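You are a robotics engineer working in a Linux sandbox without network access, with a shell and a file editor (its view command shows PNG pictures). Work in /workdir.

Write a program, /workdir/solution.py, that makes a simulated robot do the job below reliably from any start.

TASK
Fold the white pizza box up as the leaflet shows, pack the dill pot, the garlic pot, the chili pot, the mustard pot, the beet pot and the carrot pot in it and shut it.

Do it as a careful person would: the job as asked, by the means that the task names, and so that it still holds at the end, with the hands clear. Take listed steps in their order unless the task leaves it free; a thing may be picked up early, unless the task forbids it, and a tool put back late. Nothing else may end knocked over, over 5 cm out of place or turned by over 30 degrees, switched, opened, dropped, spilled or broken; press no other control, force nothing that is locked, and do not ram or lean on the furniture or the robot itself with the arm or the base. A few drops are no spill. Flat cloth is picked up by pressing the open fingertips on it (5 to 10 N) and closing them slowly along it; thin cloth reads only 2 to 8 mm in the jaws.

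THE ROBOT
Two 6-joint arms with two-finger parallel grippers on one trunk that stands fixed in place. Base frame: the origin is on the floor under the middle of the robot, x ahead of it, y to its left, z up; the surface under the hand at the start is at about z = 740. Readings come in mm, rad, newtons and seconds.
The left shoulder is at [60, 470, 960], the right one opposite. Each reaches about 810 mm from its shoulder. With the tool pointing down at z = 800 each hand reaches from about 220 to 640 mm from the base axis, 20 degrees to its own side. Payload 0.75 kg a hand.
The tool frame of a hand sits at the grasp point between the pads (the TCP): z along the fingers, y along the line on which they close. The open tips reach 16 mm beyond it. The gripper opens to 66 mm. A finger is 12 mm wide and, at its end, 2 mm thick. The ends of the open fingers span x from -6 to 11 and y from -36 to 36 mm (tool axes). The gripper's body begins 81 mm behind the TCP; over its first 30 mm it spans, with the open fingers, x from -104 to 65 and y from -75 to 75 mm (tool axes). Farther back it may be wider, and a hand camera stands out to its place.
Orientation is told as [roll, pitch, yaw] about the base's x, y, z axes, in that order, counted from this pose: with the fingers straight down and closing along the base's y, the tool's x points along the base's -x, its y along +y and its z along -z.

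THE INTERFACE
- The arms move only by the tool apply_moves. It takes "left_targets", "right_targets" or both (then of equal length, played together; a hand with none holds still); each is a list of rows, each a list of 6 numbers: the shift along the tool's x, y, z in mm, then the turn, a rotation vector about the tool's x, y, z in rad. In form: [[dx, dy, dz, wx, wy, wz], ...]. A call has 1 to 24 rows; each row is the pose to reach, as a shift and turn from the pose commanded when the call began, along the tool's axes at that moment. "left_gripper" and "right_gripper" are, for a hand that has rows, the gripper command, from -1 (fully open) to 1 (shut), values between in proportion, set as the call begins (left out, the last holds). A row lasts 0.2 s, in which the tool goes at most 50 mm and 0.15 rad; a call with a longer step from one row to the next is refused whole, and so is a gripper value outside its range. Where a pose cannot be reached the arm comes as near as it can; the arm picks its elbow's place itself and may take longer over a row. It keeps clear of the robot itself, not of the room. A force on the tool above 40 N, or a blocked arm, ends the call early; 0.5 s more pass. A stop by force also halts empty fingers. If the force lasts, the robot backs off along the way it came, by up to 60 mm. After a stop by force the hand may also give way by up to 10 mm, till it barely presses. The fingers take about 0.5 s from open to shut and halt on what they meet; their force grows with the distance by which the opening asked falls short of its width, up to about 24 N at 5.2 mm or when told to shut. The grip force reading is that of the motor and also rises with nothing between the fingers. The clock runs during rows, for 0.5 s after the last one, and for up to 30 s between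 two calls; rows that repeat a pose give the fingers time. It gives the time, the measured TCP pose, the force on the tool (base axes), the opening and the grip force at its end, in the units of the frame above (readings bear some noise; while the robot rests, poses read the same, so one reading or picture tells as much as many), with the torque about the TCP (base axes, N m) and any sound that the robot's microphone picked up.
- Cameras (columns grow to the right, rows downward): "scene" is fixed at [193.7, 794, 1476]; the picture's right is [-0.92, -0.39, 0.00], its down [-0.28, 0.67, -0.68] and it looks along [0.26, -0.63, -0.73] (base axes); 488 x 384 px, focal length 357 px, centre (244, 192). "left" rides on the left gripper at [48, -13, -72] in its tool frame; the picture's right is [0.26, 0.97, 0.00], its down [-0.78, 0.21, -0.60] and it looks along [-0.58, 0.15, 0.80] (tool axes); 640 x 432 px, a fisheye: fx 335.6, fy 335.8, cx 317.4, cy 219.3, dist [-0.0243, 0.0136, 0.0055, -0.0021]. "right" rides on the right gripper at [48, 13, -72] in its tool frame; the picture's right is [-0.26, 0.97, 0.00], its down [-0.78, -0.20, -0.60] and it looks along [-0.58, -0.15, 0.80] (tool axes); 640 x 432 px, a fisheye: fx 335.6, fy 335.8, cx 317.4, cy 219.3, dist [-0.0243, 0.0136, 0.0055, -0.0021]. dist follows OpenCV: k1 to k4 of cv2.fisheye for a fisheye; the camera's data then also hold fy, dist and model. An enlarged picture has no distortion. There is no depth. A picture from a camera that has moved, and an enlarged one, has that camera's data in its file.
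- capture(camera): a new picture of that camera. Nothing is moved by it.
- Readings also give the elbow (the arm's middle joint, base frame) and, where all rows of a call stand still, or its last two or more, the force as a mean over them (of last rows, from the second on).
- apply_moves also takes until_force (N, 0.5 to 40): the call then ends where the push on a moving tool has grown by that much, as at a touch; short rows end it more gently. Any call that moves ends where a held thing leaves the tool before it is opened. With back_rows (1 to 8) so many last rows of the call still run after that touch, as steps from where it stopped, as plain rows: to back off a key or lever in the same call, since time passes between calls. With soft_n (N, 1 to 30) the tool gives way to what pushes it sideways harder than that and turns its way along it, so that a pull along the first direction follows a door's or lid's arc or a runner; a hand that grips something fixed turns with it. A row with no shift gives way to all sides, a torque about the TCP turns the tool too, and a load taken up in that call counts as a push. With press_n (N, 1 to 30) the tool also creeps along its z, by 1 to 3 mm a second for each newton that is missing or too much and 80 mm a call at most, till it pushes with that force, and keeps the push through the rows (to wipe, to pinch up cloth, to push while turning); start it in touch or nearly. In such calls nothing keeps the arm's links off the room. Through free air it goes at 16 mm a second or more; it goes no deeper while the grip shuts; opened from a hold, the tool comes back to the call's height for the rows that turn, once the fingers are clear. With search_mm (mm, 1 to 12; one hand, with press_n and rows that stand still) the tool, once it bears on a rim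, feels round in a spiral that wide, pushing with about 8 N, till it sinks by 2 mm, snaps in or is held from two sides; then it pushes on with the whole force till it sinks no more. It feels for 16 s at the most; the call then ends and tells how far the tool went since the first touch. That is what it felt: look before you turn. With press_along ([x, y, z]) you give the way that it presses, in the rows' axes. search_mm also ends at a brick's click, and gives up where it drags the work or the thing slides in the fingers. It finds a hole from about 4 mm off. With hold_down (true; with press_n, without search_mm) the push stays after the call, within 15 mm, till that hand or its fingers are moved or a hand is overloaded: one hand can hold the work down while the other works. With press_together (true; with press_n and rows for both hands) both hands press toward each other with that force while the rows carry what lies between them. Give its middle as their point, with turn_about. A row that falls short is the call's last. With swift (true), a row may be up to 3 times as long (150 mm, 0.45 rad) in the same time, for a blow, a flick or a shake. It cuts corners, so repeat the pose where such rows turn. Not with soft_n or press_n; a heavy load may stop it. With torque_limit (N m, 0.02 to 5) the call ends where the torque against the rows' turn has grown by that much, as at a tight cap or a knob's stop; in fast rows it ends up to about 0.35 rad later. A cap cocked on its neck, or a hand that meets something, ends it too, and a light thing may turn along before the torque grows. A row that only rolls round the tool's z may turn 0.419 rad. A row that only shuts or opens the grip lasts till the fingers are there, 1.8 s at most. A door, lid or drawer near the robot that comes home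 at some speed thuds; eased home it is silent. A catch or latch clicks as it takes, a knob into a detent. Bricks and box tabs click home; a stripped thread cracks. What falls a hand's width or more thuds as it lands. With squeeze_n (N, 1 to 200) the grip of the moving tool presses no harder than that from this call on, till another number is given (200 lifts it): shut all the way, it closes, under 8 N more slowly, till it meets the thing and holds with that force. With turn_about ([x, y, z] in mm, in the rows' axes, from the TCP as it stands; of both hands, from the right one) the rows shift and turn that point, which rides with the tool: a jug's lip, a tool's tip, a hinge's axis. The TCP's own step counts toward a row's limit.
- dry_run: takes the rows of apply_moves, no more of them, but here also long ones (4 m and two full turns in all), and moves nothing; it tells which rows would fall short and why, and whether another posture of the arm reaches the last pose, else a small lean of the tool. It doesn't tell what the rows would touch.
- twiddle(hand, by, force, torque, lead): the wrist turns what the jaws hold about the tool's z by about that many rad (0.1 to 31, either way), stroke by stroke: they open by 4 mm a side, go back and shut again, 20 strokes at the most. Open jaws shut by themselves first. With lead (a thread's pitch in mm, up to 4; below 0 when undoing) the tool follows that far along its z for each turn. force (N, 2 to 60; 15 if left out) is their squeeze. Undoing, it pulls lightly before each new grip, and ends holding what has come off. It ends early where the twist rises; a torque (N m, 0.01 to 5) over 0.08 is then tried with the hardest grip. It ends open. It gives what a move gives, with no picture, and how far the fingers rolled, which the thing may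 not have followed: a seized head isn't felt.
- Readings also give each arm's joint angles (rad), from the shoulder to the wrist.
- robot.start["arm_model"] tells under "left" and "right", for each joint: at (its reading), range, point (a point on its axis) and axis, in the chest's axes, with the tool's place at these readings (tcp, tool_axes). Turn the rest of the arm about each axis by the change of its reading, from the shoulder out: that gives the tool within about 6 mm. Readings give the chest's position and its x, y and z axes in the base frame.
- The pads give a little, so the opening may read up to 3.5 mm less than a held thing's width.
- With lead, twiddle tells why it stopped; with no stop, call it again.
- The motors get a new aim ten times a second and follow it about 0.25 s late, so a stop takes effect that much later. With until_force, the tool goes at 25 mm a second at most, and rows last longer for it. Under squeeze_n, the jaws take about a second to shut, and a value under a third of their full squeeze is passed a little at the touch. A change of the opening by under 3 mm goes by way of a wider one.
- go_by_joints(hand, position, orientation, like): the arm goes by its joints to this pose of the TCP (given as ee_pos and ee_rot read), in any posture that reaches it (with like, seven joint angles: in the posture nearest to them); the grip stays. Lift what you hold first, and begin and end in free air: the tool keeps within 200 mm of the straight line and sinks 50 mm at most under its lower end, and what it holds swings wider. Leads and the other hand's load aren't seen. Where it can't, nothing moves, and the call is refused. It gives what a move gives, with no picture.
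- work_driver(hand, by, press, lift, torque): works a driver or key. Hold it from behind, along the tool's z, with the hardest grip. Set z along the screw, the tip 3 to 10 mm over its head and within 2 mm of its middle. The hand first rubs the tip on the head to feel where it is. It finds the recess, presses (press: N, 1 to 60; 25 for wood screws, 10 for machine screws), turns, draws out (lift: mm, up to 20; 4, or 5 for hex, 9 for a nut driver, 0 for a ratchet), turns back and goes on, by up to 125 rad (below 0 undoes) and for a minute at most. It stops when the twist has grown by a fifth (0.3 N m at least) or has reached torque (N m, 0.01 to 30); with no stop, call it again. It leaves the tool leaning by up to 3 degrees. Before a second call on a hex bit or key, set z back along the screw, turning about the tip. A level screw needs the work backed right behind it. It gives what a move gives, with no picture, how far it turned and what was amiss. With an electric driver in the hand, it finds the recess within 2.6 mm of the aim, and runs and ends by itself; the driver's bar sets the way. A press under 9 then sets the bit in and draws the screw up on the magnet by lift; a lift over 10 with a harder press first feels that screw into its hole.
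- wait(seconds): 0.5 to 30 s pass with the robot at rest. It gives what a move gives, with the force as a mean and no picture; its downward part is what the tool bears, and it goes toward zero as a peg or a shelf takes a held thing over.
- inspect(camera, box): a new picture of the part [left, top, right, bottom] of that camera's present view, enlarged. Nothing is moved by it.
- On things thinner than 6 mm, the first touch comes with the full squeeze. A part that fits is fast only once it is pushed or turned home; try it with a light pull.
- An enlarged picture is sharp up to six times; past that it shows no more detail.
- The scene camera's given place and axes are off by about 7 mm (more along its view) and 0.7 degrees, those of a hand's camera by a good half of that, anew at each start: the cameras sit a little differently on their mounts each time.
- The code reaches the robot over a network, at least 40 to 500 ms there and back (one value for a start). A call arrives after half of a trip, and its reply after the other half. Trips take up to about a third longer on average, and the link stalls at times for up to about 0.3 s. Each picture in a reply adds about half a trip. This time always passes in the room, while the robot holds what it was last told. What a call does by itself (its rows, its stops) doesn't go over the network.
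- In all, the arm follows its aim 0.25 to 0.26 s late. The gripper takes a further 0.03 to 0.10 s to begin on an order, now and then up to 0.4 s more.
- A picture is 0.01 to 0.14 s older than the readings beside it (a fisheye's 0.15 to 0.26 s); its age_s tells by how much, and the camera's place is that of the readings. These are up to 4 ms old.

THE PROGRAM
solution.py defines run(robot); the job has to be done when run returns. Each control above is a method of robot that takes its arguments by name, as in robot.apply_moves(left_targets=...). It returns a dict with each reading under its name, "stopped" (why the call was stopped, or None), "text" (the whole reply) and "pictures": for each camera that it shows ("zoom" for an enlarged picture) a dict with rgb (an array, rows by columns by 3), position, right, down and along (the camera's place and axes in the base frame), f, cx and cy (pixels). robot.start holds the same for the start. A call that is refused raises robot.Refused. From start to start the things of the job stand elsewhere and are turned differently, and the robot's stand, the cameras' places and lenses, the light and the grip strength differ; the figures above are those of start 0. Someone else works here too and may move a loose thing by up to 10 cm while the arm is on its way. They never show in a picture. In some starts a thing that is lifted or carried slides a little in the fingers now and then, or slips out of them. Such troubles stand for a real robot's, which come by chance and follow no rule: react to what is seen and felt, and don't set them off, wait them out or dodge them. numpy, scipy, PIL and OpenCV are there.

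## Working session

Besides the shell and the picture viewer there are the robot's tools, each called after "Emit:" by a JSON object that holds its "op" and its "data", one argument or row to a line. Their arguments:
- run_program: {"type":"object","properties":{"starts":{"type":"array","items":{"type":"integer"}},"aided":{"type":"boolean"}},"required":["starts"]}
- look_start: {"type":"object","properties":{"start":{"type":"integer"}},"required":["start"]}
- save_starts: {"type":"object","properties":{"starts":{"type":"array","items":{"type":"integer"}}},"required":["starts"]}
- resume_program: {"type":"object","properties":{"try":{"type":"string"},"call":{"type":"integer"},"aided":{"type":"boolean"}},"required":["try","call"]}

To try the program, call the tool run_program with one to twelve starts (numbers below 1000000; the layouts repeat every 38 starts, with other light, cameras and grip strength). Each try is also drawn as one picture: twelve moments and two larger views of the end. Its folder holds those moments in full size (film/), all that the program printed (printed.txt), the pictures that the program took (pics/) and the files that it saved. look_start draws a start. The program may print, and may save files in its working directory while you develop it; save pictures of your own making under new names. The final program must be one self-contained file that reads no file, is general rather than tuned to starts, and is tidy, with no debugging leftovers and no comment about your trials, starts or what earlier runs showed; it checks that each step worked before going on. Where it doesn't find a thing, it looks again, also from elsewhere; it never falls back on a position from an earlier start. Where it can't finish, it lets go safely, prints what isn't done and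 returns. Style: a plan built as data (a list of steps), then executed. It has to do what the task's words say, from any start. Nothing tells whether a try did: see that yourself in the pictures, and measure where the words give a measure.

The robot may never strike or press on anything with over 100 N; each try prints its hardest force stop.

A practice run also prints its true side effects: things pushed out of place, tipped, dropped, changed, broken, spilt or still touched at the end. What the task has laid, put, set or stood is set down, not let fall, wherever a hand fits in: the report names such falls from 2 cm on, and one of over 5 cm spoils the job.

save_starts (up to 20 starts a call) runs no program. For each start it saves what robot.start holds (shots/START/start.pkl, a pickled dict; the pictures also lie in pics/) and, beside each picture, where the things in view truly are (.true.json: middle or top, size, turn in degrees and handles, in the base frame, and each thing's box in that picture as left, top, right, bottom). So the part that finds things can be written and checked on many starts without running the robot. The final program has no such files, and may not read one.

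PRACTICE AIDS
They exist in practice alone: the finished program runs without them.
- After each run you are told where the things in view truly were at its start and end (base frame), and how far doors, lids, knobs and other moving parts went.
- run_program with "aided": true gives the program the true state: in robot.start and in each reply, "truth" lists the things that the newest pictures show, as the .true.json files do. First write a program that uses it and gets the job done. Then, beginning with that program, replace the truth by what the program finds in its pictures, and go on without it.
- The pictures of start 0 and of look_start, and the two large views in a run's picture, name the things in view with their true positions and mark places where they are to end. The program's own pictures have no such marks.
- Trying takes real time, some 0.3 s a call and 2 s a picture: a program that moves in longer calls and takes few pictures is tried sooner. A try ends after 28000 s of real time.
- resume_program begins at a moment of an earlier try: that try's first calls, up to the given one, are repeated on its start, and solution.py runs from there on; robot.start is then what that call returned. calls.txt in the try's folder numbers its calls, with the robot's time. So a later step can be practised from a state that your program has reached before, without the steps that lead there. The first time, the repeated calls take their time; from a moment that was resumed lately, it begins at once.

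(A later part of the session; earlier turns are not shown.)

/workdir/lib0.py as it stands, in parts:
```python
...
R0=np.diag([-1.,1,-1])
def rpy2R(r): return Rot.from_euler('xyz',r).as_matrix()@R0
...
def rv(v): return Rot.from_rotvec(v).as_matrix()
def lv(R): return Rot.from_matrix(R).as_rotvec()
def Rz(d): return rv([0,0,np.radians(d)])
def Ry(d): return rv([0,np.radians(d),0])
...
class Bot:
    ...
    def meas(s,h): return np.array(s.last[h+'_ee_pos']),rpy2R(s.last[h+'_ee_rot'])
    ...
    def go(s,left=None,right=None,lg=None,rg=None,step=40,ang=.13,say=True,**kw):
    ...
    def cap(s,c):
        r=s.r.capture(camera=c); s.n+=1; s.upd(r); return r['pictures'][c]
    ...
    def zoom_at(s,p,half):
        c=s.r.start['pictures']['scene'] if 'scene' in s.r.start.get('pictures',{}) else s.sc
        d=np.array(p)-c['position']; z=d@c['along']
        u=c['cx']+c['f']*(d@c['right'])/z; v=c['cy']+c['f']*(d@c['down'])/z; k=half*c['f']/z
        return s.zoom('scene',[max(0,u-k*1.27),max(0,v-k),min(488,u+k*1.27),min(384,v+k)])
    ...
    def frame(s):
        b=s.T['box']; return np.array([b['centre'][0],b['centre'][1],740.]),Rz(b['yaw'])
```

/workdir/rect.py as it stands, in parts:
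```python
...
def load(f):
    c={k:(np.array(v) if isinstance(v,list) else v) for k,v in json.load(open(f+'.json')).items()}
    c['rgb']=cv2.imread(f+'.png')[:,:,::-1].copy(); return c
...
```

View /workdir/v/a.png

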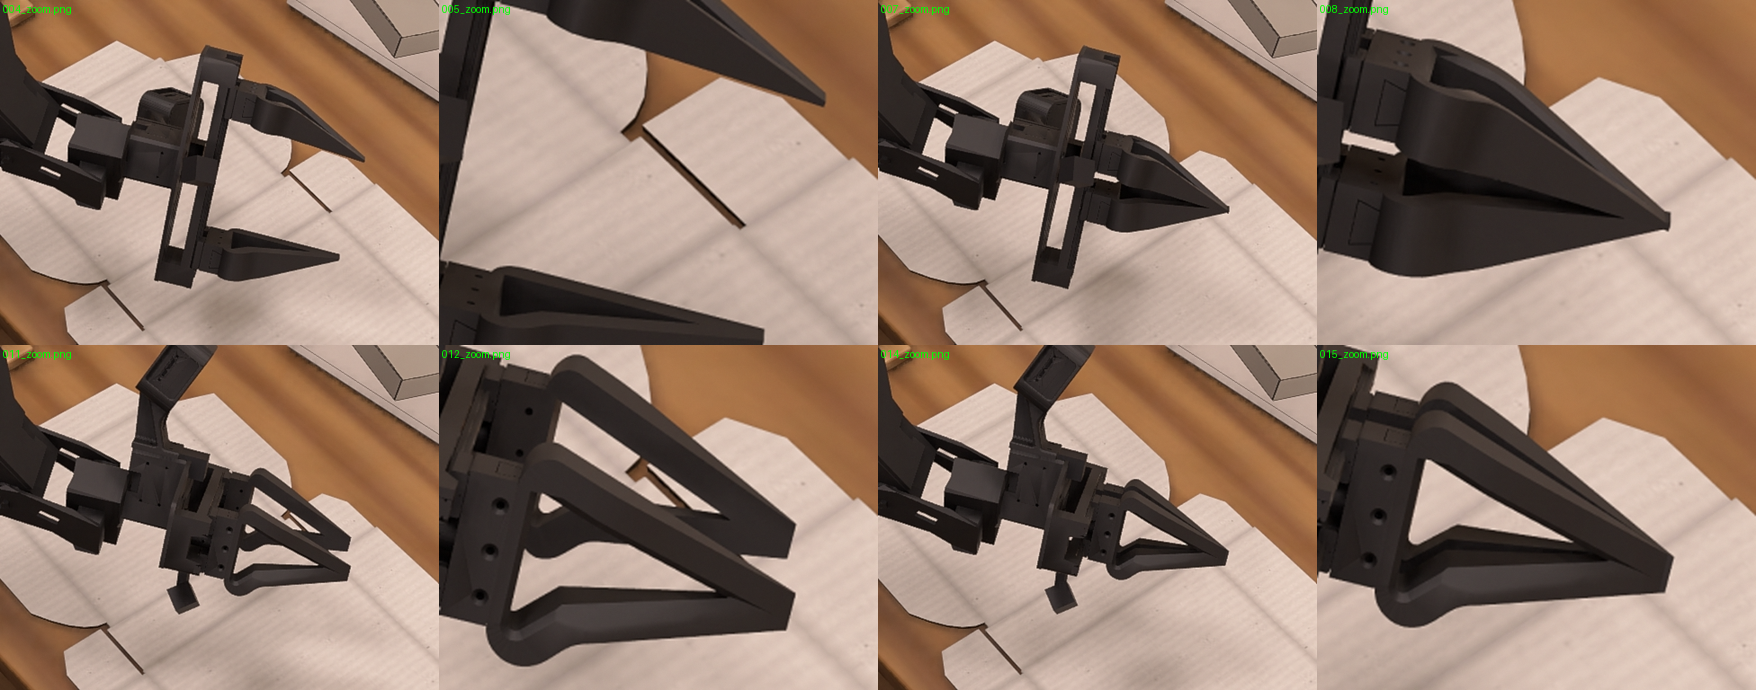

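```bash
cd /workdir; cat >> lib0.py <<'E'
def tool(az,tilt,spin=0): return Rz(az)@Ry(-tilt)@R0@Rz(spin)
def extra(r):
    L=[l for l in r['text'].split('\n') if not l.startswith(('left_','right_','chest','clock','left joints','right joints'))]
    if L: print('   TXT',' | '.join(L)[:400])
E
cat > e3.py <<'E'
def run(robot):
    B=Bot(robot)
    c,Q=B.frame(); yaw=B.T['box']['yaw']
    W=lambda x,y,z: c+Q@np.array([x,y,z],float)
    Rr=tool(yaw+80,45); tr=np.array([0,0,16.])
    Rl=tool(yaw+180,30,90)
    print(Rl)
    s=1 if Rl[2,1]<0 else -1
    tl=np.array([2,s*35,16.])
    L=lambda x,y,z,R=Rl:(W(x,y,z)-R@tl,R)
    Rt=lambda x,y,z:(W(x,y,z)-Rr@tr,Rr)
    extra(B.go(left=[L(150,50,150)],right=[Rt(0,-65,150)],rg=1))
    extra(B.go(right=[Rt(0,-65,20)]))
    extra(B.go(right=[Rt(0,-65,-15)],until_force=5,step=5))
    extra(B.go(right=[B.cmd['right']]*8,press_n=10,press_along=list(Rr.T@[0,0,-1.]),hold_down=True))
    extra(B.go(left=[L(150,50,20)]))
    for z in range(16,-16,-4):
        B.go(left=[L(150,50,z)]); p,R=B.meas('left'); print('      tip',Q.T@(p+R@tl-c))
    B.zoom_at(W(135,50,10),40); B.cap('left')
E
cat lib0.py e3.py > solution.py
```

```text
(no output)
```

Emit:
{"op": "run_program", "data": {
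  "starts": [11],
  "aided": true
}}

```text
start 11: the program ran to its end; ended at 20 s after 15 calls; force stops 0; side effects: none; picture: runs/006_start11/film.png
truly, at the start (base frame, mm): white pizza box middle [379.0, 112.0, 741.0], turned -3.0 degrees; dill pot middle [406.0, -206.0, 752.0], turned -114.0 degrees; white pizza box inside top [379.0, 114.0, 743.0], turned -3.0 degrees; garlic pot middle [335.0, -279.0, 752.0], turned -87.0 degrees; chili pot middle [409.0, -115.0, 752.0], turned -159.0 degrees; mustard pot middle [610.0, -90.0, 752.0], turned 152.0 degrees; beet pot middle [566.0, -219.0, 752.0], turned 67.0 degrees; carrot pot middle [335.0, -207.0, 752.0], turned 177.0 degrees; white pizza box front wall middle [374.0, -4.0, 741.0], turned to -0.0 degrees (shut 90.0, open 0.0); white pizza box wall top middle [373.0, -31.0, 741.0], turned to -0.0 degrees (shut 90.0, open 0.0); white pizza box left front ear middle [264.0, 0.0, 741.0], turned to -0.0 degrees (shut 90.0, open 0.0); white pizza box inner wall middle [372.0, -58.0, 741.0], turned to 0.0 degrees (shut 90.0, open 0.0); white pizza box left side middle [269.0, 117.0, 741.0], turned to 0.0 degrees (shut 90.0, open 0.0); white pizza box right front ear middle [484.0, -10.0, 741.0], turned to -0.0 degrees (shut 90.0, open 0.0); wiper cage middle [340.0, -390.0, 768.0], turned -70.0 degrees; white pizza box right side middle [490.0, 107.0, 741.0], turned to 0.0 degrees (shut 90.0, open 0.0)
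truly, at the end (base frame, mm): white pizza box middle [379.0, 112.0, 741.0], turned -3.0 degrees; dill pot middle [406.0, -206.0, 752.0], turned -114.0 degrees; white pizza box inside top [379.0, 114.0, 743.0], turned -3.0 degrees; chili pot middle [409.0, -115.0, 752.0], turned -159.0 degrees; mustard pot middle [610.0, -90.0, 752.0], turned 152.0 degrees; beet pot middle [566.0, -219.0, 752.0], turned 67.0 degrees; carrot pot middle [335.0, -207.0, 752.0], turned 177.0 degrees; white pizza box inner wall middle [372.0, -58.0, 741.0], turned to 0.0 degrees (shut 90.0, open 0.0); white pizza box wall top middle [373.0, -31.0, 741.0], turned to -0.0 degrees (shut 90.0, open 0.0); white pizza box left front ear middle [264.0, 0.0, 741.0], turned to -0.0 degrees (shut 90.0, open 0.0); white pizza box right side middle [490.0, 107.0, 741.0], turned to 0.0 degrees (shut 90.0, open 0.0); white pizza box front wall middle [374.0, -4.0, 741.0], turned to -0.0 degrees (shut 90.0, open 0.0); white pizza box right front ear middle [484.0, -10.0, 741.0], turned to -0.0 degrees (shut 90.0, open 0.0); white pizza box right back ear middle [495.0, 222.0, 741.0], turned to 0.0 degrees (shut 90.0, open 0.0); white pizza box back wall middle [384.0, 228.0, 741.0], turned to -0.0 degrees (shut 90.0, open 0.0); white pizza box left side middle [269.0, 117.0, 741.0], turned to 0.0 degrees (shut 90.0, open 0.0)
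truly, parts that move: white pizza box front wall turns from 90 (shut) to 0 (open) degrees: -0 at the start, -0 to -0 on the way, -0 at the end; white pizza box wall top turns from 90 (shut) to 0 (open) degrees: -0 at the start, -0 to -0 on the way, -0 at the end; white pizza box left front ear turns from 90 (shut) to 0 (open) degrees: -0 at the start, -0 to -0 on the way, -0 at the end; white pizza box inner wall turns from 90 (shut) to 0 (open) degrees: 0 at the start, 0 to 0 on the way, 0 at the end; white pizza box left side turns from 90 (shut) to 0 (open) degrees: 0 at the start, 0 to 0 on the way, 0 at the end; white pizza box right front ear turns from 90 (shut) to 0 (open) degrees: -0 at the start, -0 to -0 on the way, -0 at the end; white pizza box right side turns from 90 (shut) to 0 (open) degrees: 0 at the start, 0 to 0 on the way, 0 at the end; white pizza box back wall turns from 90 (shut) to 0 (open) degrees: -0 at the start, -0 to -0 on the way, -0 at the end
[[-0.1 -0.9 -0.5]
 [-1.   0.   0. ]
 [-0.   0.5 -0.9]]
1 l p [426.5  98.6 965.6] err [-82.7 -58.6  44.2] [-12.9 -11.6 -44.6] F [ 0.1 -0.2  1.2] op 65.9 
1 r p [370.6 -65.3 950. ] err [  -2.5 -101.4   48.7] [-12.8  15.6 -30.6] F [ 0.3 -0.1  1.7] op 0.0 
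   TXT left hand out of reach, approached as far as the arm can: row 7 (row 7: the arm is stretched; short by 13.0 mm and 0.105 rad)
2 r p [331.6 -80.6 830.2] err [ -41.5 -116.7   58.9] [-12.7  15.6 -30.5] F [0.  0.8 1.3] op 0.0 
3 r p [320.7 -85.7 796.3] err [ -52.4 -121.8   60. ] [-12.5  15.6 -30.6] F [0.4 0.9 0.6] op 0.0 
4 r p [310.7 -90.4 765. ] err [ -62.4 -126.5   28.7] [-12.5  15.6 -30.6] F [0.3 1.  1.1] op 0.0 
5 l p [434.5  71.7 860.4] err [-74.7 -85.5  69. ] [-12.9 -11.4 -44.6] F [-3.1  2.5  0.5] op 65.9 
   TXT left hand out of reach, approached as far as the arm can: row 4 (row 4: joint 2 at its end (1 is at the shoulder); short by 22.0 mm and 0.0 rad)
6 l p [435.1  70.8 856.9] err [-74.1 -86.4  69.5] [-12.8 -11.4 -44.6] F [-0.9  0.4  0.2] op 65.9 
      tip [ 75.6 -62.9  93. ]
7 l p [435.5  69.8 852.2] err [-73.7 -87.4  68.8] [-12.9 -11.5 -44.6] F [-1.3  1.3  0.4] op 65.9 
      tip [ 76.1 -63.9  88.4]
8 l p [435.2  68.8 849. ] err [-74.  -88.4  69.6] [-12.8 -11.4 -44.6] F [-2.   2.3  1. ] op 65.9 
      tip [ 75.8 -64.9  85.1]
9 l p [435.2  68.7 849. ] err [-74.  -88.5  73.6] [-12.8 -11.4 -44.6] F [-1.3  2.1  0.9] op 65.9 
      tip [ 75.9 -65.   85.1]
10 l p [436.8  67.1 847. ] err [-72.4 -90.1  75.6] [-12.9 -12.1 -44.6] F [-1.   1.2  0.5] op 65.9 
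      tip [ 77.8 -66.6  83.4]
11 l p [435.5  67.2 842.7] err [-73.7 -90.   75.3] [-12.7 -11.6 -44.6] F [-0.8  1.   0.9] op 65.9 
      tip [ 76.3 -66.4  78.9]
12 l p [436.3  65.8 838.3] err [-72.9 -91.4  74.9] [-12.8 -11.9 -44.6] F [-0.5 -0.1 -0.5] op 65.9 
      tip [ 77.3 -67.9  74.6]
13 l p [434.7  66.9 822.8] err [-74.5 -90.3  63.4] [-12.4 -10.8 -44.4] F [ 1.  -1.1 -1.4] op 65.9 
      tip [ 75.4 -66.5  58.5]
```

```bash
cd /workdir; cat > kin.py <<'E'
L1,L2,L3,OFF=305.94,300.0,199.7,0.1974
SH={'left':np.array([60.,470,960]),'right':np.array([60.,-470,960])}
QLO=np.array([-3.05,-1.815,0.035,-3.05,-1.83,-3.05]); QHI=np.array([3.05,1.2217,3.106,3.05,2.199,3.05])
def fk(h,q,links=False):
    s=-1 if h=='left' else 1
    A=rv([0,0,s*q[0]]); B=A@rv([0,q[1],0]); e=SH[h]+B@[L1*np.sin(OFF),0,L1*np.cos(OFF)]
    C=B@rv([0,q[2],0]); w=e+C[:,2]*L2
    D=C@rv([0,0,s*q[3]]); E=D@rv([0,q[4],0]); F=E@rv([0,0,s*q[5]])
    p=w+F[:,2]*L3
    if links: return p,F,[SH[h],SH[h],e,w,w,w],[s*A[:,2],A[:,1],B[:,1],s*C[:,2],D[:,1],s*E[:,2]]
    return p,F
def ik(h,p,R):
    """joint angles and the least margin (rad) to a limit; margin<0 if out of reach"""
    s=-1 if h=='left' else 1
    w=p-R[:,2]*L3-SH[h]; az=np.arctan2(w[1],w[0]); r=np.hypot(w[0],w[1]); d=np.hypot(r,w[2])
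    if d>L1+L2-1: return None,-(d-L1-L2+1)/100-.01
    up=np.arctan2(r,w[2]); a=np.arccos((L1*L1+d*d-L2*L2)/(2*L1*d)); b=np.arccos((L2*L2+d*d-L1*L1)/(2*L2*d))
    q1=up-a-OFF; q2=up+b-q1
    M=(rv([0,0,az])@rv([0,q1+q2,0])).T@R
    q4=np.arccos(np.clip(M[2,2],-1,1)); q3=np.arctan2(M[1,2],M[0,2]); q5=np.arctan2(M[2,1],-M[2,0])
    q=np.array([s*az,q1,q2,s*q3,q4,s*q5])
    return q,min(np.min(q-QLO),np.min(QHI-q),q4-.15)
def joints(r,h): return np.delete(np.array(r[h+'_joint angles']),2)
E
cat kin.py >> lib0.py; cat > t.py <<'E'
from lib0 import *
import json
np.set_printoptions(precision=3)
for s in (0,5,7):
    d=pickle.load(open(f'shots/{s}/start.pkl','rb'))
    for h in SH:
        q=joints(d,h); p,R=fk(h,q); print(p-d[h+'_ee_pos'],lv(R@rpy2R(d[h+'_ee_rot']).T),ik(h,p,R)[0]-q)
d=pickle.load(open(f'shots/0/start.pkl','rb'))
for h in SH:
    q=np.delete(np.array(d['arm_model'][h]['at']),2); print(np.array(fk(h,q,1)[3])-np.delete(np.array(d['arm_model'][h]['axis']),2,0))
for s in range(38):
    T={}
    for c in ['scene','left','right']:
        for t in json.load(open(f'shots/{s}/pics/000_{c}.true.json'))['things']: T[t['name']]=t
    if 'wiper cage' in T: print(s,T['white pizza box']['centre'][:2],T['white pizza box']['yaw'],T['wiper cage']['centre'][:2],end=' | ')
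E
python3 t.py
```

```text
[-0.305 -0.386 -0.002] [-0.001  0.    -0.001] [ 0. -0.  0.  0.  0.  0.]
[ 0.075  0.596 -0.676] [-0.001  0.002  0.001] [ 0.  0. -0. -0.  0.  0.]
[-0.149 -0.598 -0.323] [-0.     0.002 -0.001] [ 0.  0. -0.  0.  0.  0.]
[-0.03   0.285 -0.464] [-0.001 -0.     0.002] [ 0.  0. -0. -0.  0.  0.]
[ 0.221  0.088 -0.373] [0.001 0.003 0.   ] [ 0. -0.  0. -0.  0.  0.]
[-0.201  0.301  0.446] [0.001 0.001 0.001] [ 0. -0. -0. -0.  0.  0.]
[[-0.  0.  0.]
 [-0.  0.  0.]
 [-0.  0.  0.]
 [-0. -0. -0.]
 [-0.  0. -0.]
 [-0.  0. -0.]]
[[ 0.  0.  0.]
 [ 0.  0.  0.]
 [ 0.  0.  0.]
 [ 0. -0.  0.]
 [ 0.  0. -0.]
 [ 0.  0.  0.]]
1 [365.0, 83.0] -9.0 [340.0, -390.0] | 2 [450.0, 200.0] 12.0 [390.0, -240.0] | 3 [389.0, 238.0] -17.0 [340.0, -290.0] | 4 [418.0, 157.0] 16.0 [390.0, -340.0] | 5 [485.0, 162.0] 7.0 [340.0, -290.0] | 6 [400.0, 231.0] 30.0 [340.0, -290.0] | 7 [500.0, 340.0] 33.0 [440.0, -190.0] | 8 [442.0, 126.0] -26.0 [390.0, -340.0] | 9 [453.0, 257.0] 24.0 [340.0, -240.0] | 11 [379.0, 112.0] -3.0 [340.0, -390.0] | 12 [378.0, 223.0] 3.0 [340.0, -240.0] | 13 [459.0, 187.0] -32.0 [340.0, -390.0] | 14 [450.0, 65.0] 10.0 [340.0, -340.0] | 17 [477.0, 135.0] -1.0 [340.0, -340.0] | 18 [403.0, 110.0] 30.0 [340.0, -290.0] | 19 [447.0, 289.0] 35.0 [340.0, -190.0] | 21 [452.0, 306.0] 37.0 [390.0, -140.0] | 22 [478.0, 139.0] -7.0 [390.0, -340.0] | 23 [423.0, 140.0] -11.0 [390.0, -340.0] | 24 [409.0, 153.0] -5.0 [390.0, -340.0] | 25 [362.0, 46.0] -24.0 [340.0, -390.0] | 26 [407.0, 150.0] 10.0 [390.0, -340.0] | 28 [468.0, 277.0] 24.0 [390.0, -240.0] | 29 [448.0, 229.0] 29.0 [340.0, -290.0] | 30 [517.0, 211.0] -8.0 [390.0, -290.0] | 31 [412.0, 81.0] 13.0 [390.0, -440.0] | 33 [432.0, 262.0] -2.0 [340.0, -290.0] | 34 [464.0, 158.0] -7.0 [340.0, -390.0] | 35 [482.0, 101.0] -6.0 [390.0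, -390.0] | 36 [353.0, 254.0] -3.0 [340.0, -290.0] | 37 [418.0, 246.0] -25.0 [340.0, -240.0] | 
```

```bash
cd /workdir; cat >> lib0.py <<'E'
def jpath(B,h,p,R,dq=.1):
    q0,_=ik(h,*B.cmd[h]); q1,m=ik(h,np.array(p,float),R)
    assert m>0,('unreachable',p,m)
    n=max(1,int(np.abs(q1-q0).max()/.3))
    return [fk(h,q0+(q1-q0)*i/n) for i in range(1,n+1)]
E
cat > e4.py <<'E'
def run(robot):
    B=Bot(robot); rng=np.random.default_rng(1)
    c,Q=B.frame(); yaw=B.T['box']['yaw']
    B.go(right=jpath(B,'right',[300,-450,1080],R0),say=False)
    D=[]
    while len(D)<22:
        R=tool(rng.uniform(-180,180),rng.uniform(0,35),0); R=R@Rz(rng.uniform(-180,180))
        look=R@[-.58,.15,.8]
        if look[2]>-.6: continue
        hgt=rng.uniform(90,220)
        tgt=c+Q@[rng.uniform(-60,60),rng.uniform(-100,200),0]
        cam=tgt-look*(hgt+60)/-look[2]; p=cam-R@[48,-13,-72]
        q,m=ik('left',p,R)
        if m<.1 or p[0]<230 or (p+R@[-130,0,-130])[0]>c[0]+170 or p[2]<820: continue
        way=jpath(B,'left',p,R)
        if min(w[0][2] for w in way)<820: continue
        r=B.go(left=way+[way[-1]]*2,say=False); extra(r)
        pic=B.cap('left'); D.append((r,pic,B.cmd['left']))
    pickle.dump((robot.start,D),open('cal.pkl','wb'))
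E
cat lib0.py e4.py > solution.py
```

```text
(no output)
```

Emit:
{"op": "run_program", "data": {
  "starts": [11,9],
  "aided": true
}}

```text
start 11: the program ran to its end; ended at 159 s after 58 calls; force stops 0; side effects: none; picture: runs/007_start11/film.png
truly, at the start (base frame, mm): white pizza box middle [379.0, 112.0, 741.0], turned -3.0 degrees; dill pot middle [406.0, -206.0, 752.0], turned -114.0 degrees; white pizza box inside top [379.0, 114.0, 743.0], turned -3.0 degrees; garlic pot middle [335.0, -279.0, 752.0], turned -87.0 degrees; chili pot middle [409.0, -115.0, 752.0], turned -159.0 degrees; mustard pot middle [610.0, -90.0, 752.0], turned 152.0 degrees; beet pot middle [566.0, -219.0, 752.0], turned 67.0 degrees; carrot pot middle [335.0, -207.0, 752.0], turned 177.0 degrees; white pizza box front wall middle [374.0, -4.0, 741.0], turned to -0.0 degrees (shut 90.0, open 0.0); white pizza box wall top middle [373.0, -31.0, 741.0], turned to -0.0 degrees (shut 90.0, open 0.0); white pizza box left front ear middle [264.0, 0.0, 741.0], turned to -0.0 degrees (shut 90.0, open 0.0); white pizza box inner wall middle [372.0, -58.0, 741.0], turned to 0.0 degrees (shut 90.0, open 0.0); white pizza box left side middle [269.0, 117.0, 741.0], turned to 0.0 degrees (shut 90.0, open 0.0); white pizza box right front ear middle [484.0, -10.0, 741.0], turned to -0.0 degrees (shut 90.0, open 0.0); wiper cage middle [340.0, -390.0, 768.0], turned -70.0 degrees; white pizza box right side middle [490.0, 107.0, 741.0], turned to 0.0 degrees (shut 90.0, open 0.0)
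truly, at the end (base frame, mm): white pizza box middle [379.0, 112.0, 741.0], turned -3.0 degrees; dill pot middle [406.0, -206.0, 752.0], turned -114.0 degrees; white pizza box inside top [379.0, 114.0, 743.0], turned -3.0 degrees; garlic pot middle [335.0, -279.0, 752.0], turned -87.0 degrees; chili pot middle [409.0, -115.0, 752.0], turned -159.0 degrees; mustard pot middle [610.0, -90.0, 752.0], turned 152.0 degrees; beet pot middle [566.0, -219.0, 752.0], turned 67.0 degrees; carrot pot middle [335.0, -207.0, 752.0], turned 177.0 degrees; white pizza box back wall middle [384.0, 228.0, 741.0], turned to -0.0 degrees (shut 90.0, open 0.0); white pizza box right side middle [490.0, 107.0, 741.0], turned to 0.0 degrees (shut 90.0, open 0.0); white pizza box left side middle [269.0, 117.0, 741.0], turned to 0.0 degrees (shut 90.0, open 0.0); white pizza box right back ear middle [495.0, 222.0, 741.0], turned to 0.0 degrees (shut 90.0, open 0.0); white pizza box front wall middle [374.0, -4.0, 741.0], turned to -0.0 degrees (shut 90.0, open 0.0); white pizza box left back ear middle [274.0, 232.0, 741.0], turned to 0.0 degrees (shut 90.0, open 0.0); white pizza box wall top middle [373.0, -31.0, 741.0], turned to -0.0 degrees (shut 90.0, open 0.0); white pizza box right front ear middle [484.0, -10.0, 741.0], turned to -0.0 degrees (shut 90.0, open 0.0)
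truly, parts that move: white pizza box front wall turns from 90 (shut) to 0 (open) degrees: -0 at the start, -0 to -0 on the way, -0 at the end; white pizza box wall top turns from 90 (shut) to 0 (open) degrees: -0 at the start, -0 to -0 on the way, -0 at the end; white pizza box left front ear turns from 90 (shut) to 0 (open) degrees: -0 at the start, -0 to -0 on the way, -0 at the end; white pizza box inner wall turns from 90 (shut) to 0 (open) degrees: 0 at the start, 0 to 0 on the way, 0 at the end; white pizza box left side turns from 90 (shut) to 0 (open) degrees: 0 at the start, 0 to 0 on the way, 0 at the end; white pizza box right front ear turns from 90 (shut) to 0 (open) degrees: -0 at the start, -0 to -0 on the way, -0 at the end; white pizza box right side turns from 90 (shut) to 0 (open) degrees: 0 at the start, 0 to 0 on the way, 0 at the end; white pizza box back wall turns from 90 (shut) to 0 (open) degrees: -0 at the start, -0 to -0 on the way, -0 at the end

start 9: the program ran to its end; ended at 154 s after 58 calls; force stops 0; side effects: none; picture: runs/007_start9/film.png
truly, at the start (base frame, mm): white pizza box middle [453.0, 257.0, 741.0], turned 24.0 degrees; dill pot middle [578.0, -103.0, 752.0], turned -162.0 degrees; white pizza box inside top [452.0, 259.0, 743.0], turned 24.0 degrees; garlic pot middle [274.0, -113.0, 752.0], turned 128.0 degrees; chili pot middle [575.0, -27.0, 752.0], turned 118.0 degrees; mustard pot middle [305.0, 35.0, 752.0], turned -59.0 degrees; beet pot middle [456.0, -42.0, 752.0], turned -48.0 degrees; carrot pot middle [476.0, -160.0, 752.0], turned 92.0 degrees; wiper cage middle [340.0, -240.0, 768.0], turned -70.0 degrees; white pizza box left side middle [351.0, 213.0, 741.0],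 turned to 0.0 degrees (shut 90.0, open 0.0); white pizza box left front ear middle [398.0, 105.0, 741.0], turned to -0.0 degrees (shut 90.0, open 0.0); cone sieve middle [330.0, -365.0, 769.0], turned -90.0 degrees; spouted bowl middle [499.0, -310.0, 773.0], turned -90.0 degrees; white pizza box left back ear middle [305.0, 318.0, 741.0], turned to 0.0 degrees (shut 90.0, open 0.0); white pizza box front wall middle [499.0, 151.0, 741.0], turned to -0.0 degrees (shut 90.0, open 0.0); white pizza box inner wall middle [521.0, 101.0, 741.0], turned to 0.0 degrees (shut 90.0, open 0.0)
truly, at the end (base frame, mm): white pizza box middle [453.0, 257.0, 741.0], turned 24.0 degrees; dill pot middle [578.0, -103.0, 752.0], turned -162.0 degrees; white pizza box inside top [452.0, 259.0, 743.0], turned 24.0 degrees; garlic pot middle [274.0, -113.0, 752.0], turned 128.0 degrees; chili pot middle [575.0, -27.0, 752.0], turned 118.0 degrees; mustard pot middle [305.0, 35.0, 752.0], turned -59.0 degrees; beet pot middle [456.0, -42.0, 752.0], turned -48.0 degrees; carrot pot middle [476.0, -160.0, 752.0], turned 92.0 degrees; white pizza box left front ear middle [398.0, 105.0, 741.0], turned to -0.0 degrees (shut 90.0, open 0.0); white pizza box left side middle [351.0, 213.0, 741.0], turned to 0.0 degrees (shut 90.0, open 0.0); white pizza box front wall middle [499.0, 151.0, 741.0], turned to -0.0 degrees (shut 90.0, open 0.0); white pizza box wall top middle [510.0, 126.0, 741.0], turned to -0.0 degrees (shut 90.0, open 0.0); white pizza box inner wall middle [521.0, 101.0, 741.0], turned to 0.0 degrees (shut 90.0, open 0.0); white pizza box right front ear middle [601.0, 194.0, 741.0], turned to -0.0 degrees (shut 90.0, open 0.0); white pizza box left back ear middle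 [305.0, 318.0, 741.0], turned to 0.0 degrees (shut 90.0, open 0.0); white pizza box right side middle [554.0, 301.0, 741.0], turned to 0.0 degrees (shut 90.0, open 0.0)
truly, parts that move: white pizza box left side turns from 90 (shut) to 0 (open) degrees: 0 at the start, 0 to 0 on the way, 0 at the end; white pizza box left front ear turns from 90 (shut) to 0 (open) degrees: -0 at the start, -0 to -0 on the way, -0 at the end; white pizza box left back ear turns from 90 (shut) to 0 (open) degrees: 0 at the start, 0 to 0 on the way, 0 at the end; white pizza box front wall turns from 90 (shut) to 0 (open) degrees: -0 at the start, -0 to -0 on the way, -0 at the end; white pizza box inner wall turns from 90 (shut) to 0 (open) degrees: 0 at the start, 0 to 0 on the way, 0 at the end; white pizza box wall top turns from 90 (shut) to 0 (open) degrees: -0 at the start, -0 to -0 on the way, -0 at the end; white pizza box back wall turns from 90 (shut) to 0 (open) degrees: -0 at the start, -0 to -0 on the way, -0 at the end; white pizza box right side turns from 90 (shut) to 0 (open) degrees: 0 at the start, 0 to 0 on the way, 0 at the end
```

```bash
cd /workdir; cat > vis.py <<'E'
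from lib0 import *
from scipy import ndimage as ndi
from scipy.optimize import least_squares
HALF=[(0,-191.2),(31,-191.2),(33,-194),(62.5,-194),(64.5,-191.2),(80.7,-191.2),(83.8,-146.4),(83.8,-139.6),(87.7,-139.6),(87.7,-96),(86.5,-91.7),(89,-88.2),(89,-147),(122.5,-147),(132.5,-127),(132.5,-88.2),(134.8,-88.2),(134.8,88.2),(132.5,88.2),(132.5,122),(122.5,142.5),(89.3,142.5),(89.3,88.2),(86.2,88.2),(86.2,139),(82.3,140),(82.3,144),(91,148),(101,155.5),(111,168),(121.2,187),(121.2,288),(82.3,302),(82.3,309.7),(77,310),(65.5,349),(0,349)]
SLOT=[(29.3,-86.4),(29.3,-82),(65.8,-82),(65.8,-86.4),(29.3,-86.4)]
EDGES=[((0,-191.2),(30,-191.2)),((34,-194),(61.5,-194)),((65.5,-191.2),(80.7,-191.2)),((80.7,-191.2),(83.8,-147)),((89,-147),(122.5,-147)),((122.5,-147),(132.5,-127)),((132.5,-127),(132.5,-88.2)),((134.8,-88.2),(134.8,88.2)),((132.5,88.2),(132.5,122)),((132.5,122),(122.5,142.5)),((122.5,142.5),(92,142.5)),((121.2,187),(121.2,288)),((121.2,288),(82.3,302)),((77,310),(65.5,349)),((65.5,349),(0,349))]
class Pic:
    def __init__(s,d):
        s.rgb=d['rgb']; s.d=d; s.p=np.array(d['position'],float)
        U,_,V=np.linalg.svd(np.c_[d['right'],d['down'],d['along']]); s.R=U@V
        s.f=np.array([d['f'],d.get('fy',d['f'])]); s.c=np.array([d['cx'],d['cy']])-.5
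        s.k=d['dist'] if d.get('model')=='fisheye' else None
        im=s.rgb.astype('f4'); s.blue=cv2.GaussianBlur(im[...,2],(0,0),.7)
        g=cv2.GaussianBlur(im,(0,0),1); mx=g.max(2); ratio=g[...,2]/(g[...,0]+1)
        s.white=np.percentile(g[...,2][(ratio>.6)&(mx>90)],80) if ((ratio>.6)&(mx>90)).sum()>200 else 180.
        s.card=(ratio>.62)&(g[...,2]>.5*s.white)
        dark=cv2.morphologyEx((mx<.42*s.white).astype('u1'),cv2.MORPH_OPEN,np.ones((7,7)))
        s.dark=cv2.dilate(dark,np.ones((7,7)))>0
    def uv(s,X):
        if s.k is None: return s.c+s.f*X[...,:2]/np.maximum(X[...,2:],1)
        r=np.hypot(X[...,0],X[...,1])+1e-9; t=np.arctan2(r,X[...,2]); t2=t*t; k=s.k
        return s.c+s.f*X[...,:2]*(t*(1+t2*(k[0]+t2*(k[1]+t2*(k[2]+t2*k[3]))))/r)[...,None]
    def proj(s,P,p=None,R=None): return s.uv((np.asarray(P,float)-(s.p if p is None else p))@(s.R if R is None else R))
    def ray(s,uv):
        m=(np.asarray(uv,float)-s.c)/s.f
        if s.k is None: X=np.concatenate([m,np.ones(m.shape[:-1]+(1,))],-1); return X/np.linalg.norm(X,axis=-1,keepdims=True)
        td=np.linalg.norm(m,axis=-1)+1e-9; t=td.copy(); k=s.k
        for _ in range(8): t2=t*t; t=td/(1+t2*(k[0]+t2*(k[1]+t2*(k[2]+t2*k[3]))))
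        return np.concatenate([m*(np.sin(t)/td)[...,None],np.cos(t)[...,None]],-1)
def samp(img,uv,fill=0):
    uv=np.asarray(uv,'f4'); sh=uv.shape[:-1]; uv=uv.reshape(sh[0],-1,2)
    return cv2.remap(img.astype('f4'),uv[...,0],uv[...,1],cv2.INTER_LINEAR,borderValue=fill).reshape(sh+img.shape[2:])
def model_pts(edges=EDGES,step=4,z=3):
    P=[];N=[];I=[]
    for i,(a,b) in enumerate(edges):
        a=np.array(a,float);b=np.array(b,float);L=np.linalg.norm(b-a);t=(b-a)/L;n=np.array([t[1],-t[0]])
        for u in np.linspace(2.5,L-2.5,max(2,int(L/step))):
            for m in(1,-1):
                q=a+t*u;P.append([m*q[0],q[1],z]);N.append([m*n[0],n[1],0]);I.append(i)
    return np.array(P),np.array(N),np.array(I)
def find_edges(pic,uv,nv,rad):
    o=np.arange(-rad-2,rad+2.1,.5); S=uv[:,None]+nv[:,None]*o[:,None]
    b=samp(pic.blue,S); bad=samp(pic.dark,S,1)>.3
    g=(b[:,:-4]-b[:,4:])/pic.white; oo=o[2:-2]; g[bad[:,2:-2]|bad[:,:-4]|bad[:,4:]]=0
    pk=(g[:,1:-1]>=g[:,:-2])&(g[:,1:-1]>g[:,2:])&(g[:,1:-1]>.13)&(g[:,:-2]>0)&(g[:,2:]>0)
    sc=np.where(pk,np.minimum(g[:,1:-1],.3)/(1+(oo[1:-1]/rad)**2),0); j=sc.argmax(1)+1; i=np.arange(len(uv))
    a,c,d=g[i,j-1],g[i,j],g[i,j+1]
    off=oo[j]+.25*(a-d)/np.minimum(a-2*c+d,-1e-6)
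    return off,sc.max(1)>0,~bad[:,len(o)//2]
def fit_cam(pic,p,R,P,N,rads=(30,20,12,6,3,3),sp=12,sr=.1):
    """camera pose (p,R) in the frame of the model points"""
    p0,Ra=p.copy(),R.copy(); piv=R[:,2]*90
    for rad in rads:
        uv=pic.proj(P,p,R); T=np.cross(N,[0,0,1.]); tv=pic.proj(P+T,p,R)-uv; nv=np.c_[tv[:,1],-tv[:,0]]; nv/=np.linalg.norm(nv,axis=1)[:,None]+1e-9
        nv*=np.sign(((pic.proj(P+N,p,R)-uv)*nv).sum(1))[:,None]
        off,ok,vis=find_edges(pic,uv,nv,rad)
        tgt=uv[ok]+nv[ok]*off[ok,None]
        for it in range(4):
            def res(x): return ((pic.proj(P[ok],p+x[:3],rv(x[3:])@R)-tgt)*nv[ok]).sum(1)
            r=res(np.zeros(6)); E=np.diag([.1]*3+[.001]*3); J=np.array([(res(e)-r)/e.max() for e in E]).T
            sg=max(.5,rad/6); w=1/(1+(r/sg)**2)/sg**2/4
            W=np.diag([1/sp**2]*3+[1/sr**2]*3); d=np.r_[p-p0,lv(R@Ra.T)]
            H=J.T@(J*w[:,None])+W
            x=-np.linalg.solve(H,J.T@(w*r)+W@d); p=p+x[:3]; R=rv(x[3:])@R
    return p,R,dict(r=r,ok=ok,vis=vis,tgt=tgt,good=(abs(r)<1).sum(),nvis=vis.sum(),H=H,nv=nv)
E
cat > t.py <<'E'
from vis import *
P,N,I=model_pts(); out=[]; res=[[] for e in EDGES]; ALL={}
for run in('007_start11','007_start9'):
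    st,D=pickle.load(open(f'runs/{run}/cal.pkl','rb'))
    b=[t for t in st['truth'] if t['name']=='white pizza box'][0]; c=np.r_[b['centre'][:2],740]; Q=Rz(b['yaw']); ALL[run]=[]
    for r,d,cmd in D:
        pic=Pic(d); p,R,i=fit_cam(pic,Q.T@(pic.p-c),Q.T@pic.R,P,N)
        pw,Rw=Q@p+c,Q@R; tp=np.array(r['left_ee_pos']); dR=Rw@pic.R.T
        tip=tp+rpy2R(r['left_ee_rot'])[:,2]*16
        print(i['good'],i['nvis'],'%.2f'%np.median(abs(i['r'])),'tip err',pw+dR@(tip-pic.p)-tip,'rot',np.degrees(lv(dR)),'track',tp-cmd[0],'q',np.degrees(joints(r,'left')).round())
        if i['good']>.7*i['nvis']:
            sc=np.linalg.norm(pic.proj(P+N,p,R)-pic.proj(P,p,R),axis=1)[i['ok']]
            for k,x,s in zip(I[i['ok']],i['r'],sc): res[k].append(-x/s)
            ALL[run].append((r,d,pw,Rw,i['H']))
        im=pic.rgb.copy()
        for u in pic.proj(P,p,R): cv2.circle(im,tuple(np.round(u).astype(int).tolist()),1,(255,0,0),-1)
        out.append(im)
print([round(float(np.median(x)),2) for x in res])
pickle.dump(ALL,open('calfit.pkl','wb'))
cv2.imwrite('v/a.png',cv2.resize(np.vstack([np.hstack(out[k:k+4]) for k in(0,4,22)]),None,fx=.6,fy=.6,interpolation=cv2.INTER_AREA)[...,::-1])
E
python3 t.py
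```

```text
211 217 0.23 tip err [-8.7 -2.3  5.5] rot [-0.  -1.2 -4.2] track [ 0.6 -0.4 -6.7] q [  66.   25.   87.  -36.   61. -146.]
166 180 0.20 tip err [ 2.1 -2.4  6.1] rot [-1.7 -2.2 -3.2] track [ 0.9 -2.4  6. ] q [ 44.  26.  87.   4.  61. 153.]
190 192 0.14 tip err [ 4.2 -3.7  2.3] rot [-2.5 -2.3 -2.5] track [-0.5  0.4  2.3] q [ 32.  33.  76.  19.  84. 104.]
171 180 0.21 tip err [-7.6 -4.9  3.7] rot [-0.3 -1.2 -3.8] track [ 0.2 -1.5 -2.3] q [ 36.   6. 130. -21.  31. -34.]
190 195 0.20 tip err [-3.9 -6.9  2.2] rot [-2. -1. -4.] track [0.1 0.9 1.8] q [ 50.   8. 126.  -4.  52.  47.]
179 188 0.20 tip err [-0.2 -1.5  3.2] rot [-0.5 -1.3 -3.8] track [-2.2 -0.3  1.7] q [  31.   30.   74.    1.   75. -103.]
224 230 0.16 tip err [ 5.7 -0.3 -0.3] rot [-0.8 -2.4 -2.6] track [-1.6 -0.4  1.4] q [ 24.  34.  64.  23.  78. 167.]
145 156 0.14 tip err [ 4.  -5.   1.8] rot [-2.  -1.4 -3.3] track [-0.8 -2.2  2.8] q [ 34.  50.  54.  -0.  90. 144.]
204 213 0.29 tip err [-4.2 -2.2  0.2] rot [-1.5 -2.8 -3.2] track [ 0.8 -0.8 -0.9] q [ 38.  -6. 129.  16.  57. -25.]
128 148 0.10 tip err [0.2 1.7 3.3] rot [-1.1 -1.7 -3.6] track [-2.1 -1.6  1.8] q [  32.   42.   69.    6.   77. -119.]
173 186 0.12 tip err [-1.6  3.8  3.6] rot [-1.2 -1.6 -3.5] track [-0.5 -2.7 -2.5] q [ 26.  18. 116.   5.  55. -71.]
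197 203 0.18 tip err [ 1.9 -1.8  4.4] rot [-1.7 -1.4 -3.5] track [ 0.5 -0.1  2.5] q [ 47.  61.  25.  -3.  96. 162.]
197 209 0.25 tip err [-7.9 -5.6  5.1] rot [-1.6 -1.4 -4. ] track [ 2.3  0.4 -2.9] q [ 67.  16. 117. -10.  34.  74.]
312 314 0.32 tip err [-2.1  1.4  3.5] rot [ 1.  -2.5 -3.1] track [ 0.3 -2.  -4.1] q [  -9.   -7.  120.   13.   65. -109.]
173 179 0.17 tip err [-7.9 -2.2  2.1] rot [-2.2  0.5 -4. ] track [-0.9 -0.5  1.7] q [64. 43. 57. -8. 99.  6.]
163 183 0.15 tip err [-1.2 -0.5  3. ] rot [-1.2 -0.  -3.9] track [ -1.8   0.8 -11. ] q [ 44.  43.  52. -12. 101. -94.]
211 214 0.16 tip err [-3.3 -6.1  4.7] rot [-2.4 -1.1 -3.7] track [ 2.3 -1.5  5. ] q [ 60.  46.  59.   0.  78. 101.]
175 209 0.26 tip err [-5.5 -5.5  2.6] rot [-2.2 -0.7 -3.7] track [-1.  -1.9 -3.6] q [46. 22. 94. -2. 77. -1.]
135 163 0.16 tip err [3.8 0.2 3.4] rot [-0.3 -2.4 -2.9] track [-2.9 -1.2  1.9] q [ 26.  31.  90.  13.  49. 151.]
313 319 0.12 tip err [-9.6 -5.   5.6] rot [-0.1 -0.7 -4.6] track [-1.6 -0.6  0.9] q [ 83.  47.  48. -34.  81. 162.]
234 250 0.17 tip err [ 2.2 -0.8  2.1] rot [-0.1 -1.5 -3.6] track [-0.5 -1.2 -6.6] q [  11.   14.   95.    1.   72. -133.]
125 128 0.25 tip err [-3.2 -0.8  9.3] rot [-0.  -3.9 -3. ] track [ 1.1 -1.4  6.1] q [ 44.  16. 113.   6.  24. 160.]
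201 206 0.19 tip err [-0.1 -0.3  3.4] rot [-1.   0.5  2.3] track [-0.7 -1.7 -4.8] q [  48.   12.  107.  -37.   46. -156.]
193 199 0.13 tip err [ 1.9 -6.   4.1] rot [-0.4  1.2  2.4] track [-0.5 -3.2  1.7] q [ 33.  50.  54.  -7.  88. 133.]
223 235 0.23 tip err [-5.5  0.4 -0.8] rot [-0.1  1.3  1.9] track [ 0.4 -0.8 -0.2] q [ 39. -19. 151.  26.  25.  28.]
168 179 0.12 tip err [ 5.2 -4.1  1.9] rot [-1.4  1.7  2.1] track [-0.8 -4.4 -0.7] q [ -1.  23. 100.  11.  61. 156.]
182 183 0.13 tip err [ 2.2 -5.1  6.2] rot [-0.9  1.5  2.2] track [-2.5  0.4 -3.2] q [ 29.  20.  99.   6.  58. 137.]
152 153 0.08 tip err [ 0.5 -5.4  8.1] rot [-0.4  1.5  1.9] track [-1.1 -0.8  1.1] q [19. 25. 90. 15. 82. 90.]
178 188 0.20 tip err [-3.3  5.6  2.9] rot [-0.9  0.3  2.5] track [-0.4 -3.9 -4.1] q [  5.   2. 137.  -4.  24. -79.]
176 186 0.16 tip err [-5.4 -0.3  2.8] rot [0.4 0.5 2.4] track [ 2.4 -1.6 -0.8] q [ 33.  -2. 139.  -6.  47.  31.]
172 178 0.16 tip err [ 4.9  5.2 -0.6] rot [-1.5  1.4  2.2] track [-1.2 -1.5 -0.5] q [  10.   34.   69.    1.   77. -123.]
223 230 0.17 tip err [7.6 0.4 2.1] rot [-1.5  2.4  1.5] track [-1.  -1.9 -0.3] q [  9.  40.  54.  23.  88. 155.]
162 164 0.13 tip err [ 2.5 -6.4  4.2] rot [-0.5  1.3  2.6] track [-1.6 -2.5 -8.1] q [ 21.  37.  81.  -4.  77. 132.]
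215 229 0.20 tip err [-3.6  1.7  3.5] rot [-0.   0.6  2.3] track [ 0.1 -2.3 -1.7] q [  9.  -4. 126.  14.  64. -53.]
163 172 0.14 tip err [6.5 2.6 3.1] rot [-0.8  1.1  2. ] track [-0.9 -2.4  0.4] q [  14.   43.   68.    3.   78. -136.]
266 266 0.25 tip err [-4.1 -0.6  6.4] rot [0.5 0.6 1.7] track [ 1.  -0.8  2.2] q [ 44.  54.  43.  -1. 105.  64.]
197 204 0.36 tip err [-0.5  3.1  4.5] rot [-0.3  0.1  2.4] track [-1.5 -3.5 -4.4] q [  7.  16. 120.   2.  54. -88.]
222 225 0.14 tip err [ 2.7 -2.   4.3] rot [-0.9  1.5  2.3] track [-0.8 -0.3  1.2] q [ 31.  41.  62.  -4.  77. 148.]
172 179 0.21 tip err [-5.7  2.1  1. ] rot [0.3 1.  2.5] track [ 0.9  0.2 -2.2] q [ 42.   7. 130.   4.  28.  38.]
316 321 0.22 tip err [ 1.6 -0.   3. ] rot [-1.2  0.4  2.2] track [ -1.4  -3.3 -11.8] q [ -33.    5.  108.   12.   71. -131.]
149 158 0.16 tip err [-3.7  4.5  6.1] rot [ 0.4 -0.   2.3] track [-1.7 -1.   1.8] q [ 44.  30.  80. -14.  85. -11.]
228 230 0.17 tip err [ 3.2 -1.1  4.3] rot [-1.1  1.5  2.1] track [-1.8 -2.   1.4] q [ 30.  42.  61.  -3.  71. 159.]
211 216 0.22 tip err [6.6 4.8 2.8] rot [-1.1  0.9  2. ] track [ -1.5  -3.1 -12.5] q [  27.   39.   59.  -14.   93. -110.]
219 232 0.23 tip err [-4.9 -1.1  4.8] rot [0.2 0.9 2.1] track [-0.9  1.2 -8.2] q [43. 36. 81. -1. 69. 84.]
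[0.14, 0.33, 0.26, 0.03, 0.18, 0.27, 0.17, -0.21, -0.06, 0.06, 0.07, 0.13, 0.5, -0.23, 0.04]
```

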